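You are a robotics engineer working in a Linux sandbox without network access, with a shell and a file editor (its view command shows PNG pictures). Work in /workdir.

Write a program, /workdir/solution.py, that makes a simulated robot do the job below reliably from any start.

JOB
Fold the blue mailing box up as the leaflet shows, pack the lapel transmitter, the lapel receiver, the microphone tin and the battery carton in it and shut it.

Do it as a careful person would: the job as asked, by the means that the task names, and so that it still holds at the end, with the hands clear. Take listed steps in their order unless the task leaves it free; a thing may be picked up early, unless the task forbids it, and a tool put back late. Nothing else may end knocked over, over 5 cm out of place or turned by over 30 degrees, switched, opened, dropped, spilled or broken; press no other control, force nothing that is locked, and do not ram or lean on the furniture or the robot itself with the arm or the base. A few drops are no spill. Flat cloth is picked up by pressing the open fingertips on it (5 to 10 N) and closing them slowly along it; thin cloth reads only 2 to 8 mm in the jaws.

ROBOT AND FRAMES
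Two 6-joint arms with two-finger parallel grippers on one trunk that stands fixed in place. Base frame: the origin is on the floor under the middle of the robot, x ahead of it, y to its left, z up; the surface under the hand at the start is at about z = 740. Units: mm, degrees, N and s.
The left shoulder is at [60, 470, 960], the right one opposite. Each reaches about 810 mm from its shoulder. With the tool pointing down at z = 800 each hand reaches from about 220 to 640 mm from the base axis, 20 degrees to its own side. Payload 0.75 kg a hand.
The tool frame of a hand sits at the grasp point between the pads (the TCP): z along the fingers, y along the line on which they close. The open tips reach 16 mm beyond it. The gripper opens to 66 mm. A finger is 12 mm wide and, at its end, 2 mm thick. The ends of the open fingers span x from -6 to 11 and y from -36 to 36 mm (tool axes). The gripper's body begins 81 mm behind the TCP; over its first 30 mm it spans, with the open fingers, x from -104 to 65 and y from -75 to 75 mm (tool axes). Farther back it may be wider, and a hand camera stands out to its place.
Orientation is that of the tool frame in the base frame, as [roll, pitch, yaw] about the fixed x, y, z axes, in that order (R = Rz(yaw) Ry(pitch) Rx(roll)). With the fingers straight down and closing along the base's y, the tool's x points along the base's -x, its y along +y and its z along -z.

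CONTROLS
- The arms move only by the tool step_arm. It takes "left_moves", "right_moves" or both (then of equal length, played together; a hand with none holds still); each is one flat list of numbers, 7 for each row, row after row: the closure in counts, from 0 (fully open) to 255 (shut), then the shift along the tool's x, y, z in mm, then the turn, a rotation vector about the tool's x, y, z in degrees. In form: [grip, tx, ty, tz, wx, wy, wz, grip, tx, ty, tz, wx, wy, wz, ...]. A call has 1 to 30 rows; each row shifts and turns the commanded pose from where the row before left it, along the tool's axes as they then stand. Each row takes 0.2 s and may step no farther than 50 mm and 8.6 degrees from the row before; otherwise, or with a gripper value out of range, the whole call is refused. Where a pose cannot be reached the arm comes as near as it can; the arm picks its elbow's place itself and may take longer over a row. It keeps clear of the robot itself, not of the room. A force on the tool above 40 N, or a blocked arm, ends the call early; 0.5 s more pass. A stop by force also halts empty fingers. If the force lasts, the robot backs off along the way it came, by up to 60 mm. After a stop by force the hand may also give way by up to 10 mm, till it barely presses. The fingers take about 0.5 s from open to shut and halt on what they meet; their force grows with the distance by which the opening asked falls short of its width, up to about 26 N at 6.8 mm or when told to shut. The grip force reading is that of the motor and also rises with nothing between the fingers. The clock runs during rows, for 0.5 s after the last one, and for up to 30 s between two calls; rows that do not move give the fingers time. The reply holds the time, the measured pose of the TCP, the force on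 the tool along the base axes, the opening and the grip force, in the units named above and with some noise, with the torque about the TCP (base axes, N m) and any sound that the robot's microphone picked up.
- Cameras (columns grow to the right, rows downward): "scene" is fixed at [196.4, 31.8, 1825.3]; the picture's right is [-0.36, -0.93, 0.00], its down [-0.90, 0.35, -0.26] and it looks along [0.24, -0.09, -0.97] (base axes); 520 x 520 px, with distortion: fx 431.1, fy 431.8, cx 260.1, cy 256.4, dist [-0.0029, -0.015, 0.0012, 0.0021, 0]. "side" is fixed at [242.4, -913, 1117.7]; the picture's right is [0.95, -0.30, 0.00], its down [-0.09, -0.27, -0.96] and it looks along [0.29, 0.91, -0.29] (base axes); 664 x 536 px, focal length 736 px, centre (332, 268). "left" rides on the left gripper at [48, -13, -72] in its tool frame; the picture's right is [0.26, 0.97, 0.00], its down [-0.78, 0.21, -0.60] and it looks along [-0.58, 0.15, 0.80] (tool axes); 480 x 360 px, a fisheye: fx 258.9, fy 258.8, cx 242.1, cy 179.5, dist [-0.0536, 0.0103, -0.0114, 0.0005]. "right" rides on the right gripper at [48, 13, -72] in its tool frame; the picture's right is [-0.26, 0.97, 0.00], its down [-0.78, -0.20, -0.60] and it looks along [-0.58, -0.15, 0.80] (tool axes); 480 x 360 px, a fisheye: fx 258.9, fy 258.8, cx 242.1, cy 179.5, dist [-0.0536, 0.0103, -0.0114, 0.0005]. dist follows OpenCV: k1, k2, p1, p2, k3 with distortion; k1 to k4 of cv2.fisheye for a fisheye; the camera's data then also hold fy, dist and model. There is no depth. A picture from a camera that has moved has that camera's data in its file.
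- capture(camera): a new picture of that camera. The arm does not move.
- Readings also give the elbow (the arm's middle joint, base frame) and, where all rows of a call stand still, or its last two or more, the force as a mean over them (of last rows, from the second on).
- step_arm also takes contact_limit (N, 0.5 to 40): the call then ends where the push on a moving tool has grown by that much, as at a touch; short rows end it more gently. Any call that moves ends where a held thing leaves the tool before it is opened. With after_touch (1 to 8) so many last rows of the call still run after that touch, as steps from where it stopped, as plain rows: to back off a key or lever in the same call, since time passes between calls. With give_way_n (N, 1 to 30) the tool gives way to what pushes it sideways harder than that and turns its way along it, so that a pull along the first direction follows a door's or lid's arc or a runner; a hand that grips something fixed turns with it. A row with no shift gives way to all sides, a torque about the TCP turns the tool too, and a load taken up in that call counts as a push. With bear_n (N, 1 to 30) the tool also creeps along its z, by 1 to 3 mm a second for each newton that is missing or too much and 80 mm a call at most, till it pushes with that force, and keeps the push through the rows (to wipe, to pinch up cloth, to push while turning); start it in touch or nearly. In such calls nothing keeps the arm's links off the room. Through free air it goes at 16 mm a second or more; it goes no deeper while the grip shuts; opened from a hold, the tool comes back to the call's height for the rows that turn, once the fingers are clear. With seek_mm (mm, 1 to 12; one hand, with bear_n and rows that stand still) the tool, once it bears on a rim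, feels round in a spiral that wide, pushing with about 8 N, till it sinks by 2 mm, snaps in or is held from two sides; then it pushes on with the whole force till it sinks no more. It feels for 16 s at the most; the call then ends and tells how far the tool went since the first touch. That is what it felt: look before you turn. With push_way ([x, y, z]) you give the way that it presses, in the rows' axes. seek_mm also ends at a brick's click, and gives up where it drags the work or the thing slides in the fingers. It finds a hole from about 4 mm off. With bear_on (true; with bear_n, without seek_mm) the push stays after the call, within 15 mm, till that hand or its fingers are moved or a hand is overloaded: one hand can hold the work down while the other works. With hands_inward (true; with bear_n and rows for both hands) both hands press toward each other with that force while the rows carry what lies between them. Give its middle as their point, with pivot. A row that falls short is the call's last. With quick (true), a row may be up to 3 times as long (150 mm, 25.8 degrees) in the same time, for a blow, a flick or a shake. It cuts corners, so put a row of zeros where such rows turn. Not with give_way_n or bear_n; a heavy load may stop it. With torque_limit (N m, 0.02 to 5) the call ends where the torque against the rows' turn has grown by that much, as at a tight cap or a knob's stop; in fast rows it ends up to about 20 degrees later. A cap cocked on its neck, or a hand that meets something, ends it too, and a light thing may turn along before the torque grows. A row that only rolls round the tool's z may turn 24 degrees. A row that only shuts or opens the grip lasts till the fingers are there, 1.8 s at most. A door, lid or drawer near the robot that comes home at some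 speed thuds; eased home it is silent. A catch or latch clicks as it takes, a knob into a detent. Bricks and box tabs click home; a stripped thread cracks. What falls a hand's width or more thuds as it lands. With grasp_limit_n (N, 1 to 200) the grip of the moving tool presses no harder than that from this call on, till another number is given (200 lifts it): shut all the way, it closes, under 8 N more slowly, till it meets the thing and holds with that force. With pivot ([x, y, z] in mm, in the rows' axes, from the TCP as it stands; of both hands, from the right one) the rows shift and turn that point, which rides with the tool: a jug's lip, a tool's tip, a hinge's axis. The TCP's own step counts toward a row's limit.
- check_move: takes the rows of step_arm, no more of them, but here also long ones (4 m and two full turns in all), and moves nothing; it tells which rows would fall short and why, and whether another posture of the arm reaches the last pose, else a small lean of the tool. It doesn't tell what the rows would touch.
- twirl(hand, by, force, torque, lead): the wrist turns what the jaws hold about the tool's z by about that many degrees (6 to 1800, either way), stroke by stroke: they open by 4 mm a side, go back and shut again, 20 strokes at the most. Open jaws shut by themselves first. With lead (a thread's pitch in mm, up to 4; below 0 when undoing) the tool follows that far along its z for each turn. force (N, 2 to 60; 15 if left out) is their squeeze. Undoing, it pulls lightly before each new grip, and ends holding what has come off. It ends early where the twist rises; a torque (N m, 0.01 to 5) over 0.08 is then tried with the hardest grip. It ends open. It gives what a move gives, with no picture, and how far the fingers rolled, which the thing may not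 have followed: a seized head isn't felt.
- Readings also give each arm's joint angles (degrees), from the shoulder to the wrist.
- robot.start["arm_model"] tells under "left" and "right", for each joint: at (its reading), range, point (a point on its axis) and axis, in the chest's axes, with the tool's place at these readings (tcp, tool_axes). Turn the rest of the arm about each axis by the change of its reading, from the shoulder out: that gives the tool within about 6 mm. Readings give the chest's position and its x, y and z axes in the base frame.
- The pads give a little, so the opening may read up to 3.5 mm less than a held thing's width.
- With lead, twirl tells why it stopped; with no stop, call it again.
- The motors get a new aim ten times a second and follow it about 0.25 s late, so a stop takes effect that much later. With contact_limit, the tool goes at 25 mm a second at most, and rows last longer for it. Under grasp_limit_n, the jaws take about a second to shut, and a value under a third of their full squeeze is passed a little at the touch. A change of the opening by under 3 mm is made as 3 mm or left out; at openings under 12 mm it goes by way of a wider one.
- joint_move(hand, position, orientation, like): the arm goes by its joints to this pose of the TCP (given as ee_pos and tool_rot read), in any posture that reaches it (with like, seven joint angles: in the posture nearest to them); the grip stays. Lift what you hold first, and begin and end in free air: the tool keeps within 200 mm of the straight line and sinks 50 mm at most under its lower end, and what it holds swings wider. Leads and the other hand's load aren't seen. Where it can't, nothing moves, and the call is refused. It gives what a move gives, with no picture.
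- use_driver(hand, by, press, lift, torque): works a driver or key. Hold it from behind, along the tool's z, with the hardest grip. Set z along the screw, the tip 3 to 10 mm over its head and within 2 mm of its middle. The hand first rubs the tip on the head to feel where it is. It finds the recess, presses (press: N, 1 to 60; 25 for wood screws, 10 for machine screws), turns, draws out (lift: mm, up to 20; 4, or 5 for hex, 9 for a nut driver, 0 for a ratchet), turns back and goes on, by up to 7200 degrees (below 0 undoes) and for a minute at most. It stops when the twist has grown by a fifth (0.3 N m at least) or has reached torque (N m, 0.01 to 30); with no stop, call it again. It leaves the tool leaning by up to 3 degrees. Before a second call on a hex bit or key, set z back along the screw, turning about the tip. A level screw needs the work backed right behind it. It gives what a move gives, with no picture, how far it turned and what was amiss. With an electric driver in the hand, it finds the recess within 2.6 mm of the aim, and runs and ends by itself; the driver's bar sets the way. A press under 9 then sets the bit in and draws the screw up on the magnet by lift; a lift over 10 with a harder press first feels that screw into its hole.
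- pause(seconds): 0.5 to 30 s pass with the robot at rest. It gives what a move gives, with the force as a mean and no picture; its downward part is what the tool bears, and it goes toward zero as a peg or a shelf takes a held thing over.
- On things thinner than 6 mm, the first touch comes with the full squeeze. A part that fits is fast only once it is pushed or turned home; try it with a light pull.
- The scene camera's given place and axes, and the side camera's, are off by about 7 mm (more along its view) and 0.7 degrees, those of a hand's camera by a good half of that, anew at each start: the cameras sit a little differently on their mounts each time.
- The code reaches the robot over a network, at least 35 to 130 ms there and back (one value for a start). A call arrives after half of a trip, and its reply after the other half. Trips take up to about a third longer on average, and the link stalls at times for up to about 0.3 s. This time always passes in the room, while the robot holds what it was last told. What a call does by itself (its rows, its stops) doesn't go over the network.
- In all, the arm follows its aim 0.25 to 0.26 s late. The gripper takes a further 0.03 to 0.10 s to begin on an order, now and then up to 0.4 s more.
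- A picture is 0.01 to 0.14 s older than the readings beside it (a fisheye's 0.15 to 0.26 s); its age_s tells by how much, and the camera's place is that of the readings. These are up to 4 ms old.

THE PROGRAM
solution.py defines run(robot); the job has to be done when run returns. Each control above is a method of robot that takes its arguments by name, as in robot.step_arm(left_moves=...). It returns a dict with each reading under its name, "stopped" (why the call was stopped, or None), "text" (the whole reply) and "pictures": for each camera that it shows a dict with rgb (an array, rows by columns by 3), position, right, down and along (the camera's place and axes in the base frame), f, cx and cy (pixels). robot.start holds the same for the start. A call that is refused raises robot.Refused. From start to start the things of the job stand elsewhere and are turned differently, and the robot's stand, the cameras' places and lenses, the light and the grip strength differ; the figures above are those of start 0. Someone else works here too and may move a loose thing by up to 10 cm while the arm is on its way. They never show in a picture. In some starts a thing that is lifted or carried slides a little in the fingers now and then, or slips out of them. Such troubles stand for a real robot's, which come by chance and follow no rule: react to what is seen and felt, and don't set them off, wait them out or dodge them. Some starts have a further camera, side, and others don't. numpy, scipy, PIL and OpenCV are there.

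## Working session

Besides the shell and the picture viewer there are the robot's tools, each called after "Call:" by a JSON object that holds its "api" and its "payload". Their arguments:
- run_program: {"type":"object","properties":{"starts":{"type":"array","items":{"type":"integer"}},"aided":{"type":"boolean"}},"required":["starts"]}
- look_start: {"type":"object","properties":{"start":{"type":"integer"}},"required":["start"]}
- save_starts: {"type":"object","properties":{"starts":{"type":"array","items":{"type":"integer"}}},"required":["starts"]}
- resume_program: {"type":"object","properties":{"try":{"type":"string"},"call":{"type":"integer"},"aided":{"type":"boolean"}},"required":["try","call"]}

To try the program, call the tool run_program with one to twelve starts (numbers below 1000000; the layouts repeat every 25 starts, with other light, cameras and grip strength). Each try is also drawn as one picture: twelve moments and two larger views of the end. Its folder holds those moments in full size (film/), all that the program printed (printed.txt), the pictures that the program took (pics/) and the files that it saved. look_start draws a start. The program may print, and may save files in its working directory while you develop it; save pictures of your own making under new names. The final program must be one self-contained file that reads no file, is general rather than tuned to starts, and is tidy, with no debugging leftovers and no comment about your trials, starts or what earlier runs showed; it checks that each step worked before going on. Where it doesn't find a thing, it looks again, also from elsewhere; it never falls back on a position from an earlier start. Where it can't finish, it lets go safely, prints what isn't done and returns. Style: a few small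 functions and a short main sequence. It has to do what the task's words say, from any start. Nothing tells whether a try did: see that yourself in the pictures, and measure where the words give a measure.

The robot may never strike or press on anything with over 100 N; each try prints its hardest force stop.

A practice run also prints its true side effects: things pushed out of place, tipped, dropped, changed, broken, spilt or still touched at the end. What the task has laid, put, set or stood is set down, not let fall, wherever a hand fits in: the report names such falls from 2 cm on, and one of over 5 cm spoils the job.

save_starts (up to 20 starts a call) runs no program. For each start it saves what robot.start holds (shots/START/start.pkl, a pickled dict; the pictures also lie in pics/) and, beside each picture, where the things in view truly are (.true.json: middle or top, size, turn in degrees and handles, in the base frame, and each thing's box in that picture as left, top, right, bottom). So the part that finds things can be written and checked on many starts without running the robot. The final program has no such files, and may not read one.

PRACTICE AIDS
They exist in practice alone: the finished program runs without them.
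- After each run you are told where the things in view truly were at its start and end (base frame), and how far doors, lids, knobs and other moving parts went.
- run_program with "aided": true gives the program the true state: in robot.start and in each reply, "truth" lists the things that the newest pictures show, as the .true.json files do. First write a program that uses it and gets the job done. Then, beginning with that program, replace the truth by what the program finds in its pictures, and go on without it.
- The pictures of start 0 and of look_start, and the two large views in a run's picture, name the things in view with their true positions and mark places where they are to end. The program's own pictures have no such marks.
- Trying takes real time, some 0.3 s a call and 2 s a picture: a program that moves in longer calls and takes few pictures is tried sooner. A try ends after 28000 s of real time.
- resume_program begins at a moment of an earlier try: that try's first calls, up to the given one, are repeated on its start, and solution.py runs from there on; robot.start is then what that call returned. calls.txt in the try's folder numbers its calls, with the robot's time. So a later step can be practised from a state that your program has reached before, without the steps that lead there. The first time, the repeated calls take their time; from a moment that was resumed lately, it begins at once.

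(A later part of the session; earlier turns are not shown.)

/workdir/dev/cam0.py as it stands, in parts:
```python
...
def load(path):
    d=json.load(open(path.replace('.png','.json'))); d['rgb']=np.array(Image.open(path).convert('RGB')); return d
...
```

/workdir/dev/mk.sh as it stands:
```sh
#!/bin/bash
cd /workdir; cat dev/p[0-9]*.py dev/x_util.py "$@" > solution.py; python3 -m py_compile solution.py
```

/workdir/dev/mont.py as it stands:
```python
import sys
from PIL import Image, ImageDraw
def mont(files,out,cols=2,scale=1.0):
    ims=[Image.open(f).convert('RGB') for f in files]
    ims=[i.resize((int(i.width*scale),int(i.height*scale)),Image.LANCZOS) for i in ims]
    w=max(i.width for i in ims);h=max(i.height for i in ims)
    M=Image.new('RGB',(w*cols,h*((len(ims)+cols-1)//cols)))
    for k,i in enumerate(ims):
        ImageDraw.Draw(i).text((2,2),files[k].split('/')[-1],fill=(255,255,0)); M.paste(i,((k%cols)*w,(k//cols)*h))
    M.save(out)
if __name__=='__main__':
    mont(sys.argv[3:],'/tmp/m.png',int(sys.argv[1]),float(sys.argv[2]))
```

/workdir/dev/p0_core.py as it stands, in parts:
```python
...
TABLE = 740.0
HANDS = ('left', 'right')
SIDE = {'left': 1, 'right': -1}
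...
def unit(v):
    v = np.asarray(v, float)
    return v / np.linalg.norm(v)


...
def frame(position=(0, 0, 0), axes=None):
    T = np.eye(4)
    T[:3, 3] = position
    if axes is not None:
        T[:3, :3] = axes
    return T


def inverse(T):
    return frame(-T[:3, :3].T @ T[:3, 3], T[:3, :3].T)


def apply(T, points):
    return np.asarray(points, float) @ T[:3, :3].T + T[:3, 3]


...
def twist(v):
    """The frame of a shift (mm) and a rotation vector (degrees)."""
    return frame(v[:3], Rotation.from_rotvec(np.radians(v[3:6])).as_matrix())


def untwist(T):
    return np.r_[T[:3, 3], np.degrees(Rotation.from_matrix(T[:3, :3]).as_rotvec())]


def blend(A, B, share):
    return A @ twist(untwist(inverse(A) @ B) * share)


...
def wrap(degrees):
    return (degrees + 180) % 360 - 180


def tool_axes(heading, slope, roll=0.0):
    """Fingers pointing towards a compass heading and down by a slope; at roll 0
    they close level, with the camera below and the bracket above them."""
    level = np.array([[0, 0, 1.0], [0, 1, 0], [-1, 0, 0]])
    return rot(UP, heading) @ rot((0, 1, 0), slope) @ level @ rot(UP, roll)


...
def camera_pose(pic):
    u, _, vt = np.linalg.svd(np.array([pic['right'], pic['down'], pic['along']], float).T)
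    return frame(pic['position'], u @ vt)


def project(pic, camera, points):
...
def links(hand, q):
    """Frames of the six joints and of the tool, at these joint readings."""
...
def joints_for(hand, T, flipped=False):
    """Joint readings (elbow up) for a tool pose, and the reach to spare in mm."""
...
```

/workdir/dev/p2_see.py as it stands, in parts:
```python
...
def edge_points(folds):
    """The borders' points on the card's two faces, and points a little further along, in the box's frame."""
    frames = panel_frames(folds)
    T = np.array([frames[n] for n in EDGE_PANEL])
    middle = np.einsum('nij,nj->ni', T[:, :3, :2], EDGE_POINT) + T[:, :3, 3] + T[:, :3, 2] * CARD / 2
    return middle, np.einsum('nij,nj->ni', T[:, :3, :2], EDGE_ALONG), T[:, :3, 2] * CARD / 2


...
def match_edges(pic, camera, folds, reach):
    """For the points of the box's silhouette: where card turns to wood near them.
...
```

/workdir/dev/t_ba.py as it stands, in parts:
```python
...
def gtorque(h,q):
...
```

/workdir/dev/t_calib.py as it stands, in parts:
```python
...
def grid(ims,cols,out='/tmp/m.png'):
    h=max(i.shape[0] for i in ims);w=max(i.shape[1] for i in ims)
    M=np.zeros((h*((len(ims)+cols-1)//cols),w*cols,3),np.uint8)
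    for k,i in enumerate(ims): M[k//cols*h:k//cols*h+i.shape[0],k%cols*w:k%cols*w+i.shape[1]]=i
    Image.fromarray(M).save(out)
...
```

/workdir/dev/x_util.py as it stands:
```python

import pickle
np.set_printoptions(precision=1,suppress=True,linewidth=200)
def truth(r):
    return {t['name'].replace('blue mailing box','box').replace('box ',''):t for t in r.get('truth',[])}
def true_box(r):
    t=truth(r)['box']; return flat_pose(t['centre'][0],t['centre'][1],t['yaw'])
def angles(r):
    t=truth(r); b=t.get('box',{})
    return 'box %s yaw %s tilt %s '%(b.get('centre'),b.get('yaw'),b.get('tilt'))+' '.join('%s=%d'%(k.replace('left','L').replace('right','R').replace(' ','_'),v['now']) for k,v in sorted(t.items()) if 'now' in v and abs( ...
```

View /tmp/m.png

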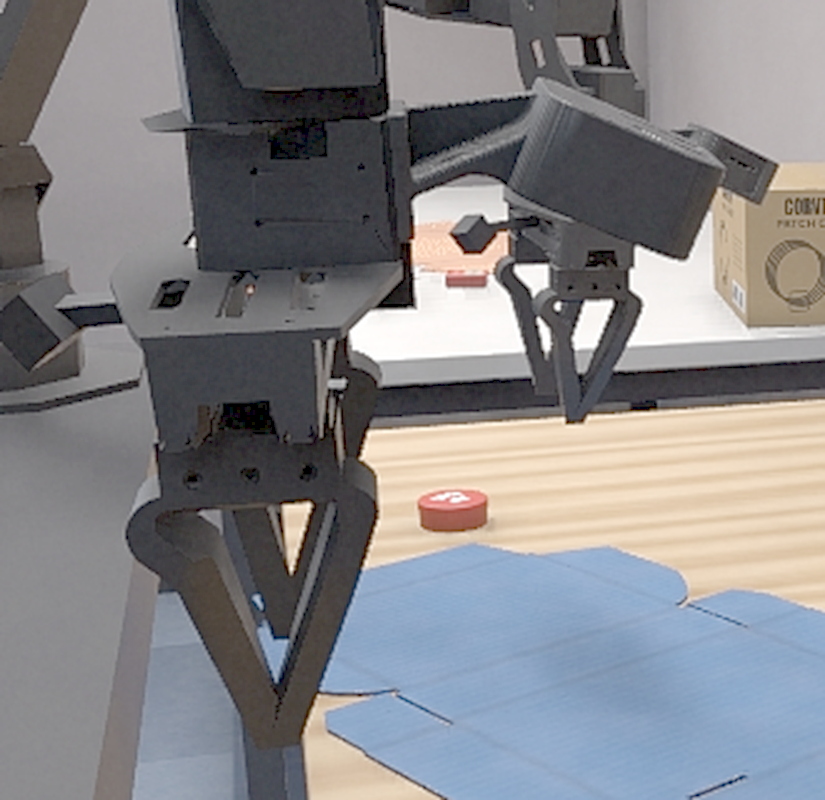

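```bash
cd /workdir; cat > /tmp/a.py <<'E'
import sys; sys.path.insert(0,'/workdir/dev'); sys.argv=sys.argv[:1]
from t_ba import *
rows=[]
for run in ('runs/004_start10','runs/004_start2'):
  B,data=pickle.load(open(run+'/calib2.pkl','rb'))
  for h in HANDS:
    prev=frame((250,450*SIDE[h],950),tool_axes(0,90))
    for d in [d for d in data[1:] if d['hand']==h]:
        q=joints_for(h,d['aim'])[0]; q0=joints_for(h,blend(prev,d['aim'],.75))[0]; prev=d['aim']
        T=frame(d['r'][h+'_ee_pos'],Rotation.from_euler('xyz',d['r'][h+'_tool_rot'],degrees=True).as_matrix())
        rows.append((q-q0,gtorque(h,q),joints_for(h,T)[0]-q,np.full(6,(run[-1]=='0')*2+(h=='left'))))
V,G,E,K=np.array(rows).transpose(1,0,2)
im=np.full((600,1500,3),255,np.uint8)
for j in range(6):
    ox,oy=j%3*500+250,j//3*300+170
    cv2.line(im,(ox-240,oy),(ox+240,oy),(0,0,0));cv2.line(im,(ox,oy-160),(ox,oy+120),(0,0,0))
    for v,g,e,k in zip(V[:,j],G[:,j],E[:,j],K[:,j]):
        cv2.circle(im,(int(ox+np.clip(v*20,-240,240)),int(oy-e*80)),4,[(255,0,0),(0,150,0),(0,0,255),(200,0,200)][int(k)],-1)
    ok=abs(V[:,j])>1; s=np.sign(V[ok,j]); X=np.c_[G[ok,j],s,s*abs(G[ok,j])]
    c=np.linalg.lstsq(X,E[ok,j],rcond=None)[0]; print(j,c.round(3),np.std(X@c-E[ok,j]).round(2),G[:,j].min().round(2),G[:,j].max().round(2))
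Image.fromarray(im).save('/tmp/m.png')
E
python3 /tmp/a.py
```

```text
0 [ 0.  -0.2  0. ] 0.17 0.0 0.0
1 [ 0.05 -0.91  0.04] 0.28 5.87 11.69
2 [-0.06 -1.66  0.31] 0.47 3.51 5.62
3 [ 0.18 -0.28  0.88] 0.43 -1.04 0.73
4 [ 0.47 -0.03  0.08] 0.35 -0.52 1.69
5 [-0.03 -0.37  2.38] 0.4 -0.1 0.1
```

View /tmp/m.png

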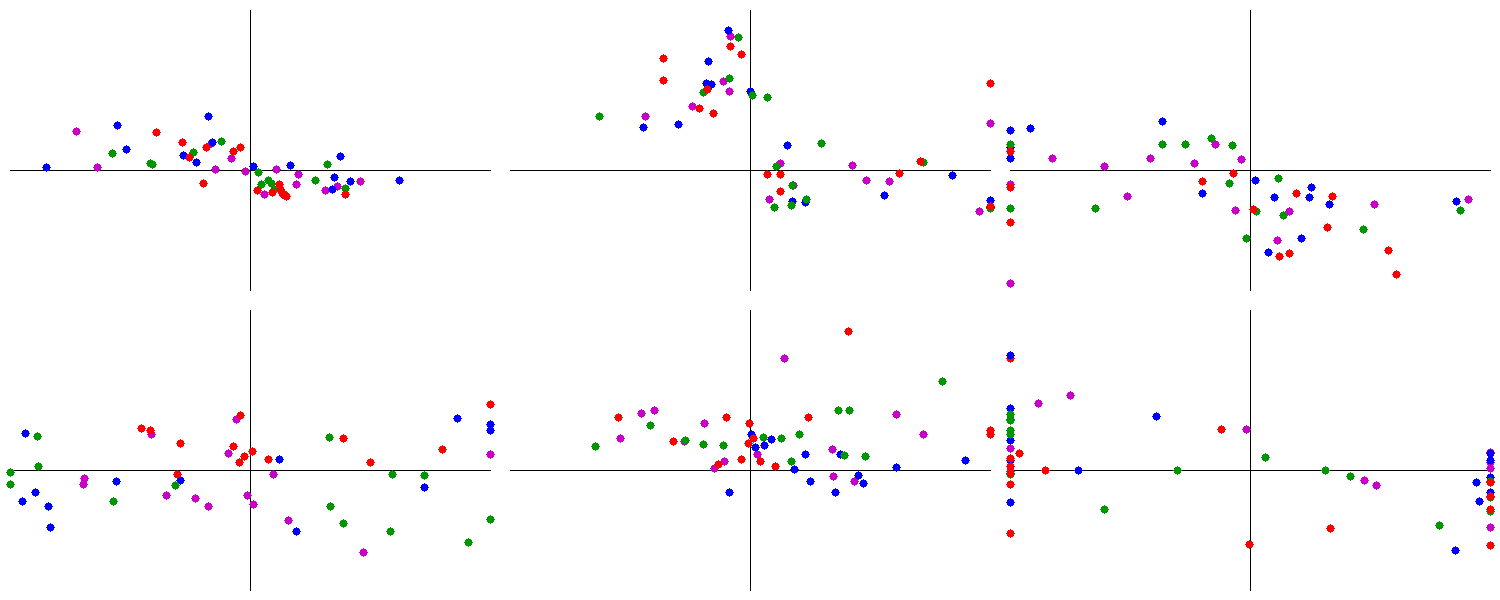

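```bash
cd /workdir; cat > dev/p1_move.py <<'E'


# ---------------------------------------------------------------- motion

LINK_MASSES = ((1, 0.79, (20, 0, 210)), (2, 0.32, (105, 0, 0)), (3, 0.41, (50, 0, 0)),
               (4, 0.115, (46, 0, 10)), (5, 0.85, (75, 0, 20)))


def joint_axes(hand, frames):
    s = -SIDE[hand]
    return np.array([T[:3, :3] @ a for T, a in zip(
        frames, ((0, 0, s), (0, 1, 0), (0, 1, 0), (s, 0, 0), (0, 1, 0), (s, 0, 0)))])


def weight_torques(hand, q):
    frames = links(hand, q)
    axes, out = joint_axes(hand, frames), np.zeros(6)
    for link, mass, centre in LINK_MASSES:
        arms = (apply(frames[link], centre) - np.array([T[:3, 3] for T in frames[:link + 1]])) / 1000
        out[:link + 1] += np.sum(axes[:link + 1] * np.cross(arms, (0, 0, -9.81 * mass)), axis=1)
    return out


SAG = np.array([0, 0.055, 0.07, 0.2, 0.4, 0])
DRAG = np.array([0.3, 0.3, 0.3, 0.2, 0.1, 0.3])
DRAG_BY_LOAD = np.array([0, 0.055, 0.06, 0, 0, 0])


class Arm:
    """One arm: its calibration, the pose it was told and the pose that is meant by it."""

    def __init__(self, hand, start):
        self.hand, self.errors = hand, np.zeros(15)
        self.told = self.reading(start)
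        self.mount = inverse(self.told) @ camera_pose(start['pictures'][hand])
        self.meant, self.way, self.grip = self.told, np.zeros(6), 0.0
        self.trim = np.zeros(6)

    def reading(self, reply):
        axes = Rotation.from_euler('xyz', reply[self.hand + '_tool_rot'], degrees=True).as_matrix()
        return frame(reply[self.hand + '_ee_pos'], axes)

    def truly(self, read, errors=None):
        e = self.errors if errors is None else errors
        return frame(e[6:9]) @ links(self.hand, joints_for(self.hand, read)[0] + e[:6])[-1]

    def camera(self, pic, errors=None):
        e = self.errors if errors is None else errors
        return self.truly(camera_pose(pic) @ inverse(self.mount), e) @ self.mount @ twist(e[9:15])

    def joints(self, T):
        return joints_for(self.hand, frame(-self.errors[6:9]) @ T)[0] - self.errors[:6]

    def order_for(self, T):
        """The pose to tell the arm so that, with its sag and friction, it truly gets to T."""
        q = self.joints(T)
        self.way = np.clip(self.way + wrap(q - self.joints(self.meant)) / 0.15, -1, 1)
        self.meant = T
        load = weight_torques(self.hand, q)
        return links(self.hand, q - SAG * load + self.way * (DRAG + DRAG_BY_LOAD * np.abs(load)) + self.trim)[-1]


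class Arms:
    """Both arms: turns paths of true poses into rows."""

    def __init__(self, robot):
        self.robot, self.last = robot, robot.start
        self.arm = {h: Arm(h, robot.start) for h in HANDS}

    def pose(self, hand):
        return self.arm[hand].truly(self.arm[hand].reading(self.last))

    def meant(self, hand):
        return self.arm[hand].meant

    def force(self, hand):
        return np.array(self.last.get(hand + '_mean force', self.last[hand + '_contact_force']))

    def width(self, hand):
        return self.last[hand + '_width']

    def picture(self, camera):
        return self.robot.capture(camera=camera)['pictures'][camera]

    def send(self, orders, **options):
        moves = {}
        for h, poses in orders.items():
            arm, rows = self.arm[h], []
            for T in poses:
                rows += [arm.grip, *untwist(inverse(arm.told) @ T)]
                arm.told = T
            moves[h + '_moves'] = [float(v) for v in rows]
        self.last = self.robot.step_arm(**moves, **options)
        if self.last['stopped']:
            for h in orders:
                self.arm[h].told, self.arm[h].meant = self.arm[h].reading(self.last), self.pose(h)
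        return self.last['stopped']

    def move(self, paths, step=25.0, turn=6.0, widths=None, rest=0, **options):
        """Moves the hands through their lists of poses, together."""
        paths = {h: [p] if isinstance(p, np.ndarray) else list(p) for h, p in paths.items()}
        for h, width in (widths or {}).items():
            self.arm[h].grip = float(np.clip(255 * (1 - width / 66), 0, 255))
            paths.setdefault(h, [self.meant(h)])
        orders = {h: [] for h in paths}
        for i in range(max(len(p) for p in paths.values())):
            legs = {h: (self.meant(h), p[min(i, len(p) - 1)]) for h, p in paths.items()}
            gaps = [untwist(inverse(a) @ b) for a, b in legs.values()]
            n = int(max(max(np.linalg.norm(g[:3]) / step, np.linalg.norm(g[3:]) / turn) for g in gaps)) + 1
            for h, (a, b) in legs.items():
                orders[h] += [self.arm[h].order_for(blend(a, b, k / n)) for k in range(1, n + 1)]
        orders = self.within_row_limits({h: o + o[-1:] * rest for h, o in orders.items()})
        for first in range(0, len(next(iter(orders.values()))), 30):
            if self.send({h: o[first:first + 30] for h, o in orders.items()}, **options):
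                return self.last['stopped']
        return None

    def within_row_limits(self, orders):
        out = {h: [self.arm[h].told] for h in orders}
        for poses in zip(*orders.values()):
            legs = [(out[h][-1], T) for h, T in zip(orders, poses)]
            gaps = [untwist(inverse(a) @ b) for a, b in legs]
            n = int(max(max(np.linalg.norm(g[:3]) / 48, np.linalg.norm(g[3:]) / 8.3) for g in gaps)) + 1
            for h, (a, b) in zip(orders, legs):
                out[h] += [blend(a, b, k / n) for k in range(1, n + 1)]
        return {h: o[1:] for h, o in out.items()}
E
cat > dev/p3_calib.py <<'E'


# ---------------------------------------------------------------- calibration

ERROR_SIZES = np.r_[0.4, 0.5, 0.6, 1.0, 2.5, 3.5, 6, 6, 4, 3, 3, 4, 0.4, 0.4, 0.4]


def calibrate(arm, pics, box):
    """Fits the arm's joint offsets, base place and camera mount to its pictures of the flat blank."""
    x = arm.errors / ERROR_SIZES
    for reach in (40, 25, 12, 6, 3):
        cameras = [inverse(box) @ arm.camera(p, x * ERROR_SIZES) for p in pics]
        matches = [match_edges(p, c, {}, reach) for p, c in zip(pics, cameras)]
        middle, _, half = edge_points({})
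        points = [apply(box, middle[m[0]] + m[1][:, None] * half[m[0]]) for m in matches]

        def errors(x):
            return np.concatenate([np.sum((project(p, arm.camera(p, x * ERROR_SIZES), P) - m[3]) * m[2], axis=1)
                                   for p, P, m in zip(pics, points, matches)] + [x * 0.7])
        fit = least_squares(errors, x, loss='soft_l1' if reach > 10 else 'cauchy', f_scale=max(0.7, reach / 8), max_nfev=8)
        x = fit.x
    arm.errors = x * ERROR_SIZES
    return np.median(np.abs(fit.fun)), len(fit.fun)


def survey(arms, box):
    for h in HANDS:
        s, pics = SIDE[h], []
        shoulder = np.array([60, 470 * s])
        centre = apply(box, (0, 60, 0))[:2]
        heading = np.degrees(np.arctan2(*(centre - shoulder)[::-1]))
        for back, height, turn, slope, roll in ((60, 200, 0, 55, 0), (150, 110, -25, 40, -40), (150, 110, 25, 40, 40),
                                                (60, 130, 0, 70, 90), (60, 130, 0, 70, -90), (130, 90, 0, 45, 0)):
            axes = tool_axes(heading + turn, slope, roll)
            T = frame(np.r_[centre - back * unit(np.r_[axes[:2, 2]]), TABLE + height], axes)
            while joints_for(h, T)[1] < 15:
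                T[:2, 3] -= 10 * unit(centre - shoulder)
            arms.move({h: T}, rest=2)
            pics.append(arms.picture(h))
        arms.move({h: PARKED[h]})
        log('calib', h, calibrate(arms.arm[h], pics, box), arms.arm[h].errors)
        arms.arm[h].meant = arms.pose(h)


PARKED = {h: frame((270, 440 * SIDE[h], 930), tool_axes(0, 90)) for h in HANDS}
E
cat >> dev/x_util.py <<'E'
LOG=open('log.txt','a')
def log(*a):
    print(*[round(v,2) if isinstance(v,float) else v for v in a],file=LOG,flush=True)
def tip(A,h,side=0):
    return apply(A.pose(h),(3,side*(A.width(h)/2),15))
def snap(A,tag,cams=('side',),B=None):
    t={}
    for c in cams:
        r=A.robot.capture(camera=c); t.update({x['name']:x for x in r.get('truth',[])})
        cv2.imwrite('s_%03d_%s_%s.png'%(len([f for f in __import__('os').listdir('.') if f.startswith('s_')]),tag.replace(' ','_'),c),r['pictures'][c]['rgb'][...,::-1])
    log('##',tag,angles({'truth':list(t.values())}))
    return {'truth':list(t.values())}
def stat(A,h,B,side=0):
    log('   ',h,'tip',apply(inverse(B),tip(A,h,side)),'err',A.pose(h)[:3,3]-A.meant(h)[:3,3],'F',A.force(h),'w',A.width(h),A.last['stopped'] or '')
def save(A,name,**kw):
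    pickle.dump((A.arm,kw),open(name+'.pkl','wb')); log('saved',name,'call',A.robot._n)
E
cat > dev/e2.py <<'E'
def at_tip(B,p,axes,side=0,w=0):
    R=B[:3,:3]@axes
    return frame(apply(B,p)-R@np.array([3,side*w/2,15.]),R)
def run(robot):
    A=Arms(robot); B=true_box(robot.start)
    A.move(PARKED)
    survey(A,B)
    hold=tool_axes(-60,60,0)
    A.move({'left':at_tip(B,(0,20,60),hold)},widths={'left':0})
    for z in (30,15,8,4,0,-4,-8):
        A.move({'left':at_tip(B,(0,20,z),hold)},step=5,rest=2); stat(A,'left',B)
    sc=tool_axes(90,32,-90)
    side=1 if sc[2,1]<0 else -1
    A.move({'right':at_tip(B,(0,-215,60),sc,side,66)})
    for z in (20,10,5,2,0,-2,-4):
        A.move({'right':at_tip(B,(0,-215,z),sc,side,66)},step=5,rest=2); stat(A,'right',B,side)
    snap(A,'down',('side','right'))
    for y in (-200,-195,-190,-185,-180,-170,-160):
        A.move({'right':at_tip(B,(0,y,-3),sc,side,66)},step=3,rest=2); stat(A,'right',B,side)
        snap(A,'y%d'%y,('side',))
    snap(A,'end',('right','scene'))
E
dev/mk.sh dev/e2.py
```

```text
(no output)
```

Call:
{"api": "run_program", "payload": {"starts": [10], "aided": true}}

```text
start 10: the program ran to its end; ended at 104 s after 67 calls; force stops 2, the hardest at 58 N; side effects: lapel box is still touched; picture: runs/005_start10/film.png
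truly, at the start (base frame, mm): blue mailing box middle [388.0, -31.0, 741.0], turned 1.0 degrees; lapel transmitter middle [514.0, -312.0, 750.0], turned -90.0 degrees; blue mailing box inside top [388.0, -30.0, 743.0], turned 1.0 degrees; lapel receiver middle [383.0, -343.0, 750.0], turned -22.0 degrees; microphone tin middle [565.0, 422.0, 749.0], turned -160.0 degrees; battery carton middle [548.0, 304.0, 748.0], turned 34.0 degrees; blue mailing box front wall middle [389.0, -140.0, 741.0], turned to -0.0 degrees (shut 90.0, open 0.0); blue mailing box left lid wing middle [268.0, 182.0, 741.0], turned to 0.0 degrees (shut 90.0, open 0.0); blue mailing box lid middle [385.0, 180.0, 741.0], turned to 0.0 degrees (shut 90.0, open 0.0); blue mailing box back wall middle [387.0, 77.0, 741.0], turned to -0.0 degrees (shut 90.0, open 0.0); blue mailing box wall top middle [390.0, -170.0, 741.0], turned to -0.0 degrees (shut 90.0, open 0.0); blue mailing box left back ear middle [259.0, 74.0, 741.0], turned to 0.0 degrees (shut 90.0, open 0.0); blue mailing box left front ear middle [261.0, -141.0, 741.0], turned to -0.0 degrees (shut 90.0, open 0.0); blue mailing box inner wall middle [390.0, -199.0, 741.0], turned to -0.0 degrees (shut 90.0, open 0.0); blue mailing box left side middle [260.0, -33.0, 741.0], turned to 0.0 degrees (shut 90.0, open 0.0); blue mailing box lid flap middle [384.0, 278.0, 741.0], turned to 0.0 degrees (shut 90.0, open 0.0)
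truly, at the end (base frame, mm): blue mailing box middle [402.0, -32.0, 741.0], turned 1.0 degrees; lapel transmitter middle [514.0, -312.0, 750.0], turned -90.0 degrees; blue mailing box inside top [402.0, -30.0, 743.0], turned 1.0 degrees; lapel receiver middle [383.0, -343.0, 750.0], turned -22.0 degrees; microphone tin middle [565.0, 422.0, 749.0], turned -160.0 degrees; battery carton middle [548.0, 304.0, 748.0], turned 34.0 degrees; blue mailing box back wall middle [400.0, 76.0, 741.0], turned to 0.0 degrees (shut 90.0, open 0.0); blue mailing box right back ear middle [528.0, 78.0, 742.0], turned to 0.1 degrees (shut 90.0, open 0.0); blue mailing box right side middle [530.0, -30.0, 742.0], turned to 0.1 degrees (shut 90.0, open 0.0); blue mailing box left side middle [274.0, -34.0, 742.0], turned to 0.1 degrees (shut 90.0, open 0.0); blue mailing box left back ear middle [272.0, 73.0, 742.0], turned to 0.1 degrees (shut 90.0, open 0.0); blue mailing box lid middle [398.0, 179.0, 741.0], turned to -0.0 degrees (shut 90.0, open 0.0); blue mailing box front wall middle [404.0, -140.0, 742.0], turned to 0.1 degrees (shut 90.0, open 0.0); blue mailing box right lid wing middle [516.0, 185.0, 742.0], turned to 0.0 degrees (shut 90.0, open 0.0); blue mailing box right front ear middle [532.0, -137.0, 742.0], turned to -0.0 degrees (shut 90.0, open 0.0); blue mailing box left front ear middle [276.0, -142.0, 742.0], turned to -0.0 degrees (shut 90.0, open 0.0)
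truly, parts that move: blue mailing box front wall turns from 90 (shut) to 0 (open) degrees: -0 at the start, -0 to 0.2 on the way, 0.1 at the end; blue mailing box left lid wing turns from 90 (shut) to 0 (open) degrees: 0 at the start, 0 to 0 on the way, 0 at the end; blue mailing box lid turns from 90 (shut) to 0 (open) degrees: 0 at the start, -0.1 to 0 on the way, -0 at the end; blue mailing box back wall turns from 90 (shut) to 0 (open) degrees: -0 at the start, -0 to 0.1 on the way, 0 at the end; blue mailing box wall top turns from 90 (shut) to 0 (open) degrees: -0 at the start, -0 to -0 on the way, 0 at the end; blue mailing box left back ear turns from 90 (shut) to 0 (open) degrees: 0 at the start, 0 to 0.1 on the way, 0.1 at the end; blue mailing box left front ear turns from 90 (shut) to 0 (open) degrees: -0 at the start, -0 to -0 on the way, -0 at the end; blue mailing box inner wall turns from 90 (shut) to 0 (open) degrees: -0 at the start, -0 to -0 on the way, -0 at the end
```

```bash
cd /workdir; cat > dev/last.sh <<'E'
#!/bin/bash
ls -d /workdir/runs/* | sort -V | tail -1
E
chmod +x dev/last.sh; R=$(dev/last.sh); cat $R/log.txt; ls $R | grep -v png
```

```text
calib left (np.float64(0.18994398768392406), 578) [ -0.5  -0.5   0.3  -0.   -3.3   2.5 -15.4  -3.1  -5.5   1.5   3.3   3.9   0.2   0.3   0.1]
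calib right (np.float64(0.16178024864937263), 580) [ 0.1 -0.  -0.   1.   1.2 -4.8  8.8 -2.4  0.1  1.7  0.  -1.  -0.3 -0.  -0.1]
    left tip [36.4 59.7 17.1] err [ 35.4  39.5 -12.7] F [-4.2 26.7  6.3] w 0.0 
    left tip [32.3 52.3  5.6] err [31.4 32.2 -9.3] F [-5.  23.5  8.9] w 0.0 
    left tip [32.5 49.9  3.5] err [31.6 29.9 -4.4] F [-5.8 24.7 12.4] w 0.0 
    left tip [33.8 48.8  3.6] err [32.8 29.  -0.3] F [-7.8 26.7 16. ] w 0.0 
    left tip [35.5 46.8  3.5] err [34.5 27.   3.5] F [-8.4 28.  19.6] w 0.0 
    left tip [36.7 45.4  3.5] err [35.6 25.8  7.5] F [-8.  26.8 21.6] w 0.0 
    left tip [37.7 43.3  3.7] err [0. 0. 0.] F [-9.4 31.  24.9] w 0.0 stopped in row 3 (left hand): the force on the tool passed its limit at 40 N (the readings are from after the stop) (hand on the other arm); the commanded pose is now the measured one
    right tip [ 13.7  41.7 125.3] err [-23.9 249.6  69.7] F [ -9.5 -12.1   3.9] w 65.9 
    right tip [ 13.8  41.7 125.2] err [-23.8 249.6  79.7] F [ -9.7 -12.1   3.7] w 65.9 
    right tip [ 14.1  41.9 125.2] err [-23.6 249.8  84.7] F [ -9.4 -11.6   3.3] w 65.9 
    right tip [ 14.2  42.  125.3] err [-23.5 249.9  87.7] F [ -8.9 -11.4   3.4] w 65.9 
    right tip [ 14.5  41.9 125.6] err [-23.1 249.8  90. ] F [ -8.6 -10.4   3.2] w 65.9 
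    right tip [ 14.6  42.  125.6] err [-23.  249.9  92. ] F [-8.8 -9.9  3.4] w 65.9 
    right tip [ 14.7  42.1 125.6] err [-23. 250.  94.] F [-8.2 -9.3  2.9] w 65.9 
## down box [400.0, -34.0, 741.0] yaw 1.0 tilt 0 
    right tip [ 20.5  37.2 110.7] err [-16.8 230.6  77.9] F [-0.8  2.3  5. ] w 65.8 
## y-200 box [402.0, -33.0, 741.0] yaw 1.0 tilt 0 
    right tip [ 20.5  37.  104.4] err [-16.6 225.5  71.5] F [-1.   0.9  3.3] w 65.8 
## y-195 box [402.0, -33.0, 741.0] yaw 1.0 tilt 0 
    right tip [ 20.7  37.3 103.4] err [-16.4 220.9  70.5] F [-1.   0.8  4.1] w 65.8 
## y-190 box [402.0, -33.0, 741.0] yaw 1.0 tilt 0 
    right tip [20.2 36.3 98.2] err [-16.8 214.9  65.3] F [-0.4  1.5  3.9] w 65.8 
## y-185 box [401.0, -33.0, 741.0] yaw 1.0 tilt 0 
    right tip [20.  35.7 92.3] err [-16.9 209.2  59.4] F [-0.3  1.   3.6] w 65.8 
## y-180 box [401.0, -33.0, 741.0] yaw 1.0 tilt 0 
    right tip [21.4 37.1 89.9] err [-15.4 201.   56.6] F [-1.9 -0.6  8. ] w 65.9 
## y-170 box [401.0, -33.0, 741.0] yaw 1.0 tilt 0 
    right tip [23.2 38.6 89.4] err [-13.5 192.6  55.7] F [-4.6 -5.2 14.2] w 65.9 
## y-160 box [402.0, -32.0, 741.0] yaw 1.0 tilt 0 
## end box [402.0, -32.0, 741.0] yaw 1.0 tilt 0 
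calls.txt
film
log.txt
pics
printed.txt
solution.py
```

```bash
cd /workdir; R=$(dev/last.sh); sed -n 24,40p $R/calls.txt | cut -c1-250; python3 dev/mont.py 3 0.8 $R/film/0[4-6]*.png $R/s_000*side.png $R/s_000*right.png
```

```text
24 46.5 s step_arm
25 47.3 s step_arm
26 47.4 s capture
27 48.1 s step_arm
28 48.2 s capture
29 49.0 s step_arm
30 51.3 s step_arm
31 57.9 s step_arm
32 64.5 s step_arm
33 71.1 s step_arm
34 73.4 s step_arm
35 75.0 s step_arm
36 76.3 s step_arm
37 77.5 s step_arm
38 78.7 s step_arm
39 79.8 s step_arm
40 80.8 s step_armTraceback (most recent call last):
  File "/workdir/dev/mont.py", line 12, in <module>
    mont(sys.argv[3:],'/tmp/m.png',int(sys.argv[1]),float(sys.argv[2]))
    ~~~~^^^^^^^^^^^^^^^^^^^^^^^^^^^^^^^^^^^^^^^^^^^^^^^^^^^^^^^^^^^^^^^
  File "/workdir/dev/mont.py", line 4, in mont
    ims=[Image.open(f).convert('RGB') for f in files]
         ~~~~~~~~~~^^^
    fp = builtins.open(filename, "rb")
FileNotFoundError: [Errno 2] No such file or directory: '/workdir/runs/005_start10/s_000*right.png'
```

View /tmp/m.png

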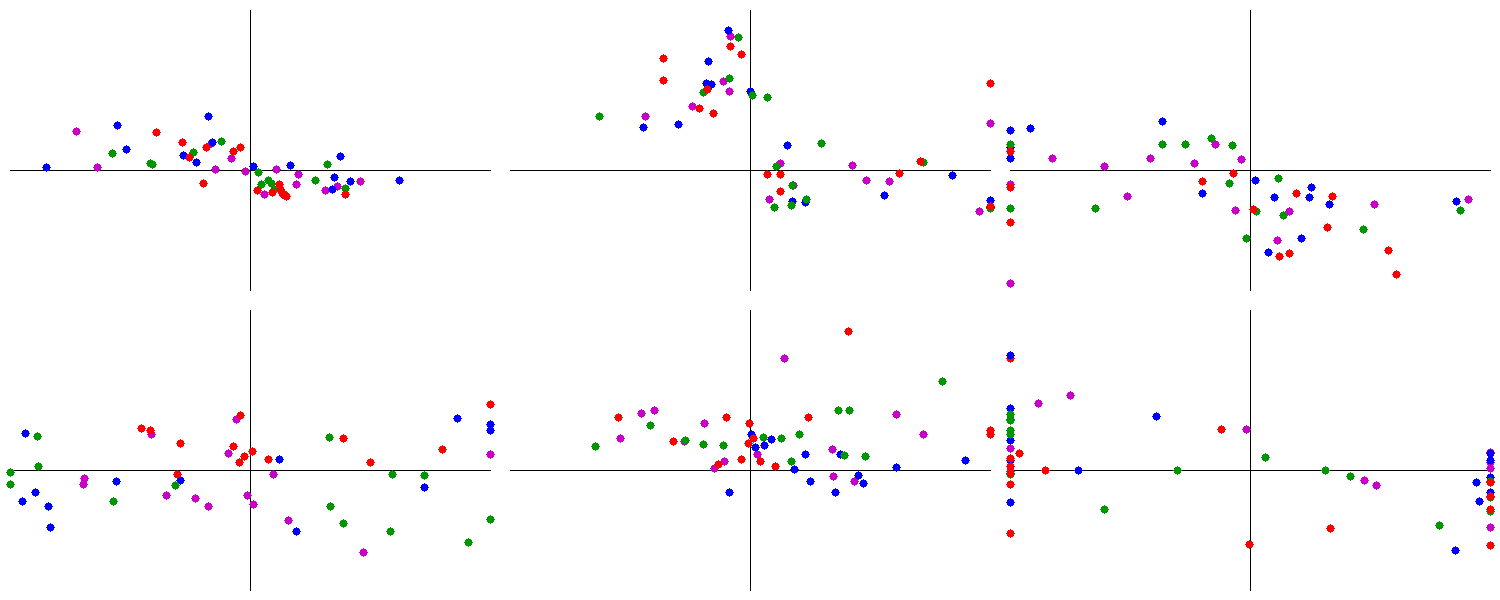

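```bash
cd /workdir; sed -i 's/^if __name__==.__main__.:/if __name__=="__main__":\n    import os\n    if os.path.exists("\/tmp\/m.png"): os.remove("\/tmp\/m.png")/' dev/mont.py; R=$(dev/last.sh); sed -n 14,30p $R/calls.txt | tr '\n' ';'; python3 dev/mont.py 3 0.8 $R/film/0[3-6]*.png $R/s_000*side.png $R/s_001*right.png
```

```text
14 27.0 s capture;15 30.2 s step_arm;16 35.7 s step_arm;17 35.8 s capture;18 37.9 s step_arm;19 38.0 s capture;20 40.0 s step_arm;21 40.0 s capture;22 43.7 s step_arm;23 44.0 s capture;24 46.5 s step_arm;25 47.3 s step_arm;26 47.4 s capture;27 48.1 s step_arm;28 48.2 s capture;29 49.0 s step_arm;30 51.3 s step_arm;
```

View /tmp/m.png

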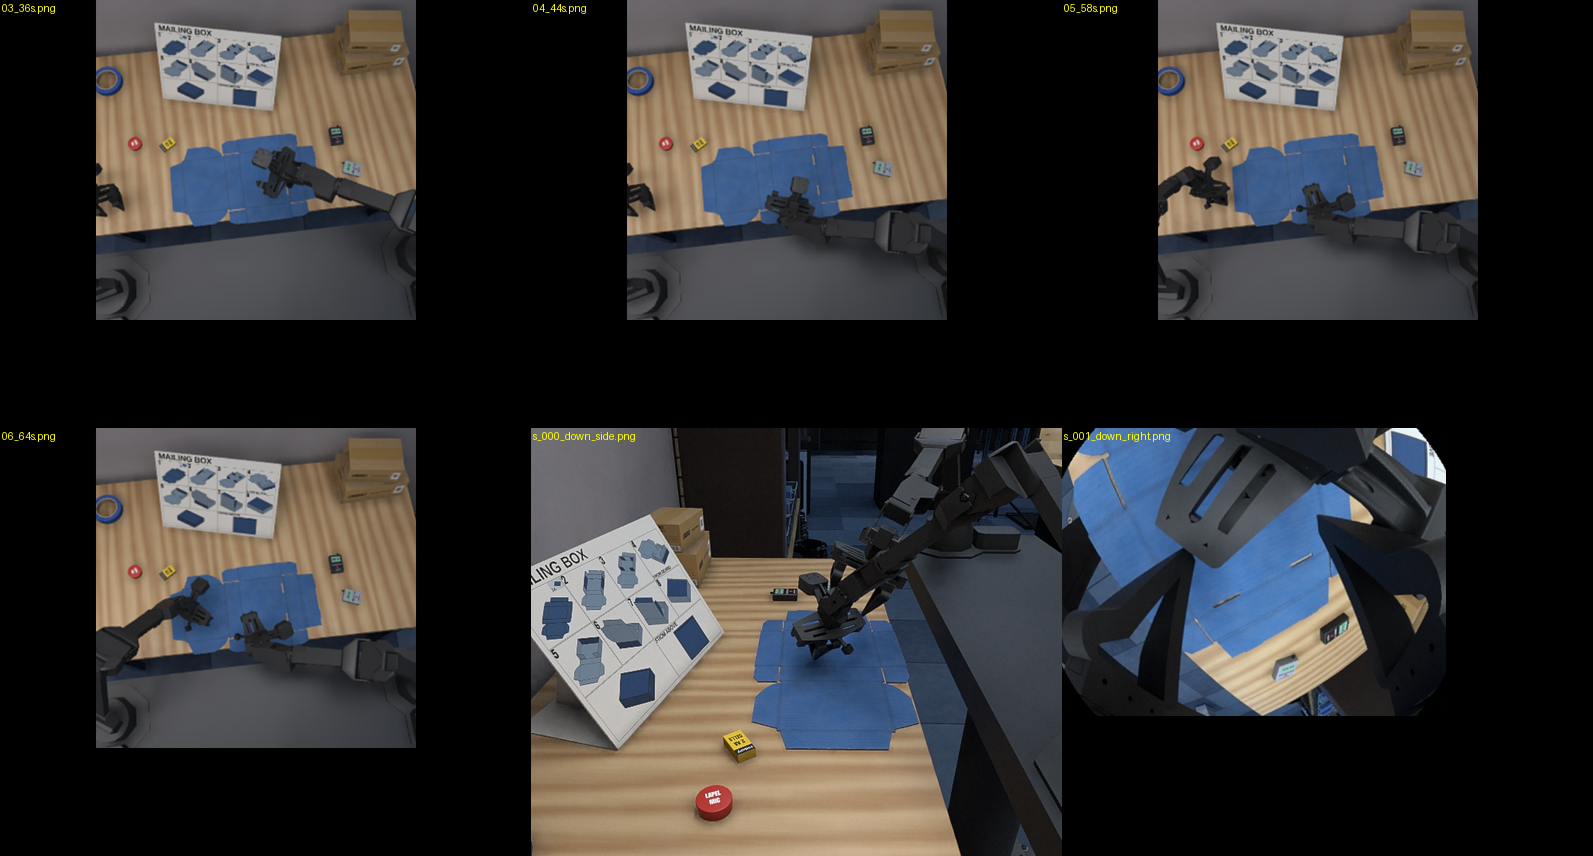

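```bash
cd /workdir; python3 - <<'E'
s=open('dev/p1_move.py').read()
s=s.replace("""        if self.last['stopped']:
            for h in orders:""","""        if self.last['stopped']:
            log('STOP', self.robot._n, self.last['stopped'])
            for h in orders:""")
s=s.replace("""    def within_row_limits""","""    def travel(self, goals, clear=TABLE + 130, **options):
        \"\"\"A long move by the joints, with the TCP kept above a height on the way.\"\"\"
        paths = {}
        for h, goal in goals.items():
            ends = [frame((0, 0, max(0, clear - T[2, 3]))) @ T for T in (self.meant(h), goal)]
            a, b = (joints_for(h, T)[0] for T in ends)
            paths[h] = [links(h, a + (b - a) * t)[-1] for t in np.linspace(0, 1, 13)] + [goal]
        return self.move(paths, step=40, turn=8, **options)

    def within_row_limits""")
open('dev/p1_move.py','w').write(s)
s=open('dev/p3_calib.py').read()
s=s.replace("arms.move({h: T}, rest=2)","arms.travel({h: T}, clear=TABLE + 80, rest=2)").replace("arms.move({h: PARKED[h]})","arms.travel({h: PARKED[h]})")
open('dev/p3_calib.py','w').write(s)
s=open('dev/e2.py').read()
s=s.replace("A.move({'left':at_tip(B,(0,20,60),hold)},","save(A,'cal'); A.travel({'left':at_tip(B,(0,20,60),hold)},").replace("A.move({'right':at_tip(B,(0,-215,60),sc,side,66)})","A.travel({'right':at_tip(B,(0,-215,60),sc,side,66)})")
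open('dev/e2.py','w').write(s)
E
dev/mk.sh dev/e2.py
```

```text
(no output)
```

Call:
{"api": "run_program", "payload": {"starts": [10], "aided": true}}

```text
start 10: the program crashed; ended at 70 s after 28 calls; force stops 1, the hardest at 53 N; side effects: none; picture: runs/006_start10/film.png
truly, at the start (base frame, mm): blue mailing box middle [388.0, -31.0, 741.0], turned 1.0 degrees; lapel transmitter middle [514.0, -312.0, 750.0], turned -90.0 degrees; blue mailing box inside top [388.0, -30.0, 743.0], turned 1.0 degrees; lapel receiver middle [383.0, -343.0, 750.0], turned -22.0 degrees; microphone tin middle [565.0, 422.0, 749.0], turned -160.0 degrees; battery carton middle [548.0, 304.0, 748.0], turned 34.0 degrees; blue mailing box front wall middle [389.0, -140.0, 741.0], turned to -0.0 degrees (shut 90.0, open 0.0); blue mailing box left lid wing middle [268.0, 182.0, 741.0], turned to 0.0 degrees (shut 90.0, open 0.0); blue mailing box lid middle [385.0, 180.0, 741.0], turned to 0.0 degrees (shut 90.0, open 0.0); blue mailing box back wall middle [387.0, 77.0, 741.0], turned to -0.0 degrees (shut 90.0, open 0.0); blue mailing box wall top middle [390.0, -170.0, 741.0], turned to -0.0 degrees (shut 90.0, open 0.0); blue mailing box left back ear middle [259.0, 74.0, 741.0], turned to 0.0 degrees (shut 90.0, open 0.0); blue mailing box left front ear middle [261.0, -141.0, 741.0], turned to -0.0 degrees (shut 90.0, open 0.0); blue mailing box inner wall middle [390.0, -199.0, 741.0], turned to -0.0 degrees (shut 90.0, open 0.0); blue mailing box left side middle [260.0, -33.0, 741.0], turned to 0.0 degrees (shut 90.0, open 0.0); blue mailing box lid flap middle [384.0, 278.0, 741.0], turned to 0.0 degrees (shut 90.0, open 0.0)
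truly, at the end (base frame, mm): blue mailing box middle [388.0, -31.0, 741.0], turned 1.0 degrees; lapel transmitter middle [514.0, -312.0, 750.0], turned -90.0 degrees; blue mailing box inside top [388.0, -30.0, 743.0], turned 1.0 degrees; lapel receiver middle [383.0, -343.0, 750.0], turned -22.0 degrees; microphone tin middle [565.0, 422.0, 749.0], turned -160.0 degrees; battery carton middle [548.0, 304.0, 748.0], turned 34.0 degrees; blue mailing box left side middle [260.0, -33.0, 741.0], turned to 0.0 degrees (shut 90.0, open 0.0); blue mailing box front wall middle [389.0, -140.0, 741.0], turned to -0.0 degrees (shut 90.0, open 0.0); blue mailing box left front ear middle [261.0, -141.0, 741.0], turned to -0.0 degrees (shut 90.0, open 0.0); blue mailing box wall top middle [390.0, -170.0, 741.0], turned to -0.0 degrees (shut 90.0, open 0.0); blue mailing box inner wall middle [390.0, -199.0, 741.0], turned to -0.0 degrees (shut 90.0, open 0.0); blue mailing box back wall middle [387.0, 77.0, 741.0], turned to -0.0 degrees (shut 90.0, open 0.0); blue mailing box left back ear middle [259.0, 74.0, 741.0], turned to 0.0 degrees (shut 90.0, open 0.0); blue mailing box right side middle [516.0, -30.0, 741.0], turned to 0.0 degrees (shut 90.0, open 0.0); blue mailing box right front ear middle [517.0, -137.0, 741.0], turned to -0.0 degrees (shut 90.0, open 0.0); blue mailing box lid flap middle [384.0, 278.0, 741.0], turned to 0.0 degrees (shut 90.0, open 0.0)
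truly, parts that move: blue mailing box front wall turns from 90 (shut) to 0 (open) degrees: -0 at the start, -0 to -0 on the way, -0 at the end; blue mailing box left lid wing turns from 90 (shut) to 0 (open) degrees: 0 at the start, 0 to 0 on the way, 0 at the end; blue mailing box lid turns from 90 (shut) to 0 (open) degrees: 0 at the start, 0 to 0 on the way, 0 at the end; blue mailing box back wall turns from 90 (shut) to 0 (open) degrees: -0 at the start, -0 to -0 on the way, -0 at the end; blue mailing box wall top turns from 90 (shut) to 0 (open) degrees: -0 at the start, -0 to -0 on the way, -0 at the end; blue mailing box left back ear turns from 90 (shut) to 0 (open) degrees: 0 at the start, 0 to 0 on the way, 0 at the end; blue mailing box left front ear turns from 90 (shut) to 0 (open) degrees: -0 at the start, -0 to -0 on the way, -0 at the end; blue mailing box inner wall turns from 90 (shut) to 0 (open) degrees: -0 at the start, -0 to -0 on the way, -0 at the end
Traceback (most recent call last):
  File "solution.py", line 508, in run
    save(A,'cal'); A.travel({'left':at_tip(B,(0,20,60),hold)},widths={'left':0})
    ~~~~^^^^^^^^^
  File "solution.py", line 499, in save
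    pickle.dump((A.arm,kw),open(name+'.pkl','wb')); log('saved',name,'call',A.robot._n)
    ~~~~~~~~~~~^^^^^^^^^^^^^^^^^^^^^^^^^^^^^^^^^^^
_pickle.PicklingError: Can't pickle <class '<run_path>.Arm'>: import of module '<run_path>' failed
```

```bash
cd /workdir; R=$(dev/last.sh); cat $R/log.txt; ls $R | grep -v png
```

```text
STOP 9 stopped in row 7 (left hand): the force on the tool passed its limit at 53 N (the readings are from after the stop); the commanded pose is now the measured one
calib left (np.float64(0.2233317031336201), 570) [ -0.3  -0.1  -0.1  -0.   -3.3   2.6 -14.8  -0.9  -3.4   1.9   2.8   3.7   0.2   0.2   0.1]
calib right (np.float64(0.16720694551140627), 591) [ 0.1 -0.2  0.2  1.   1.1 -4.9  7.7 -1.6  0.3  0.9 -0.6 -0.8 -0.3  0.  -0. ]
cal.pkl
calls.txt
film
log.txt
pics
printed.txt
solution.py
```

```bash
cd /workdir; cat > /tmp/a.py <<'E'
import sys; sys.path.insert(0,'/workdir/dev')
from t_calib import *
ims=[]
for s,c in ((7,'scene'),(9,'scene'),(10,'side'),(0,'side')):
    pic=pickle.load(open(f'shots/{s}/start.pkl','rb'))['pictures'][c]; C=camera_pose(pic)
    im=(255*(pic['rgb']/255.)**.6).astype(np.uint8)
    for x,z,col in ((180,830,(255,0,0)),(200,830,(0,255,0)),(180,790,(255,255,0))):
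        for u in project(pic,C,np.array([(x,y,z) for y in range(-600,601,40)],float)): cv2.circle(im,tuple(np.clip(u,-999,9999).astype(int).tolist()),1,col,-1)
    ims.append(im)
grid(ims,2)
E
python3 /tmp/a.py
```

```text
(no output)
```

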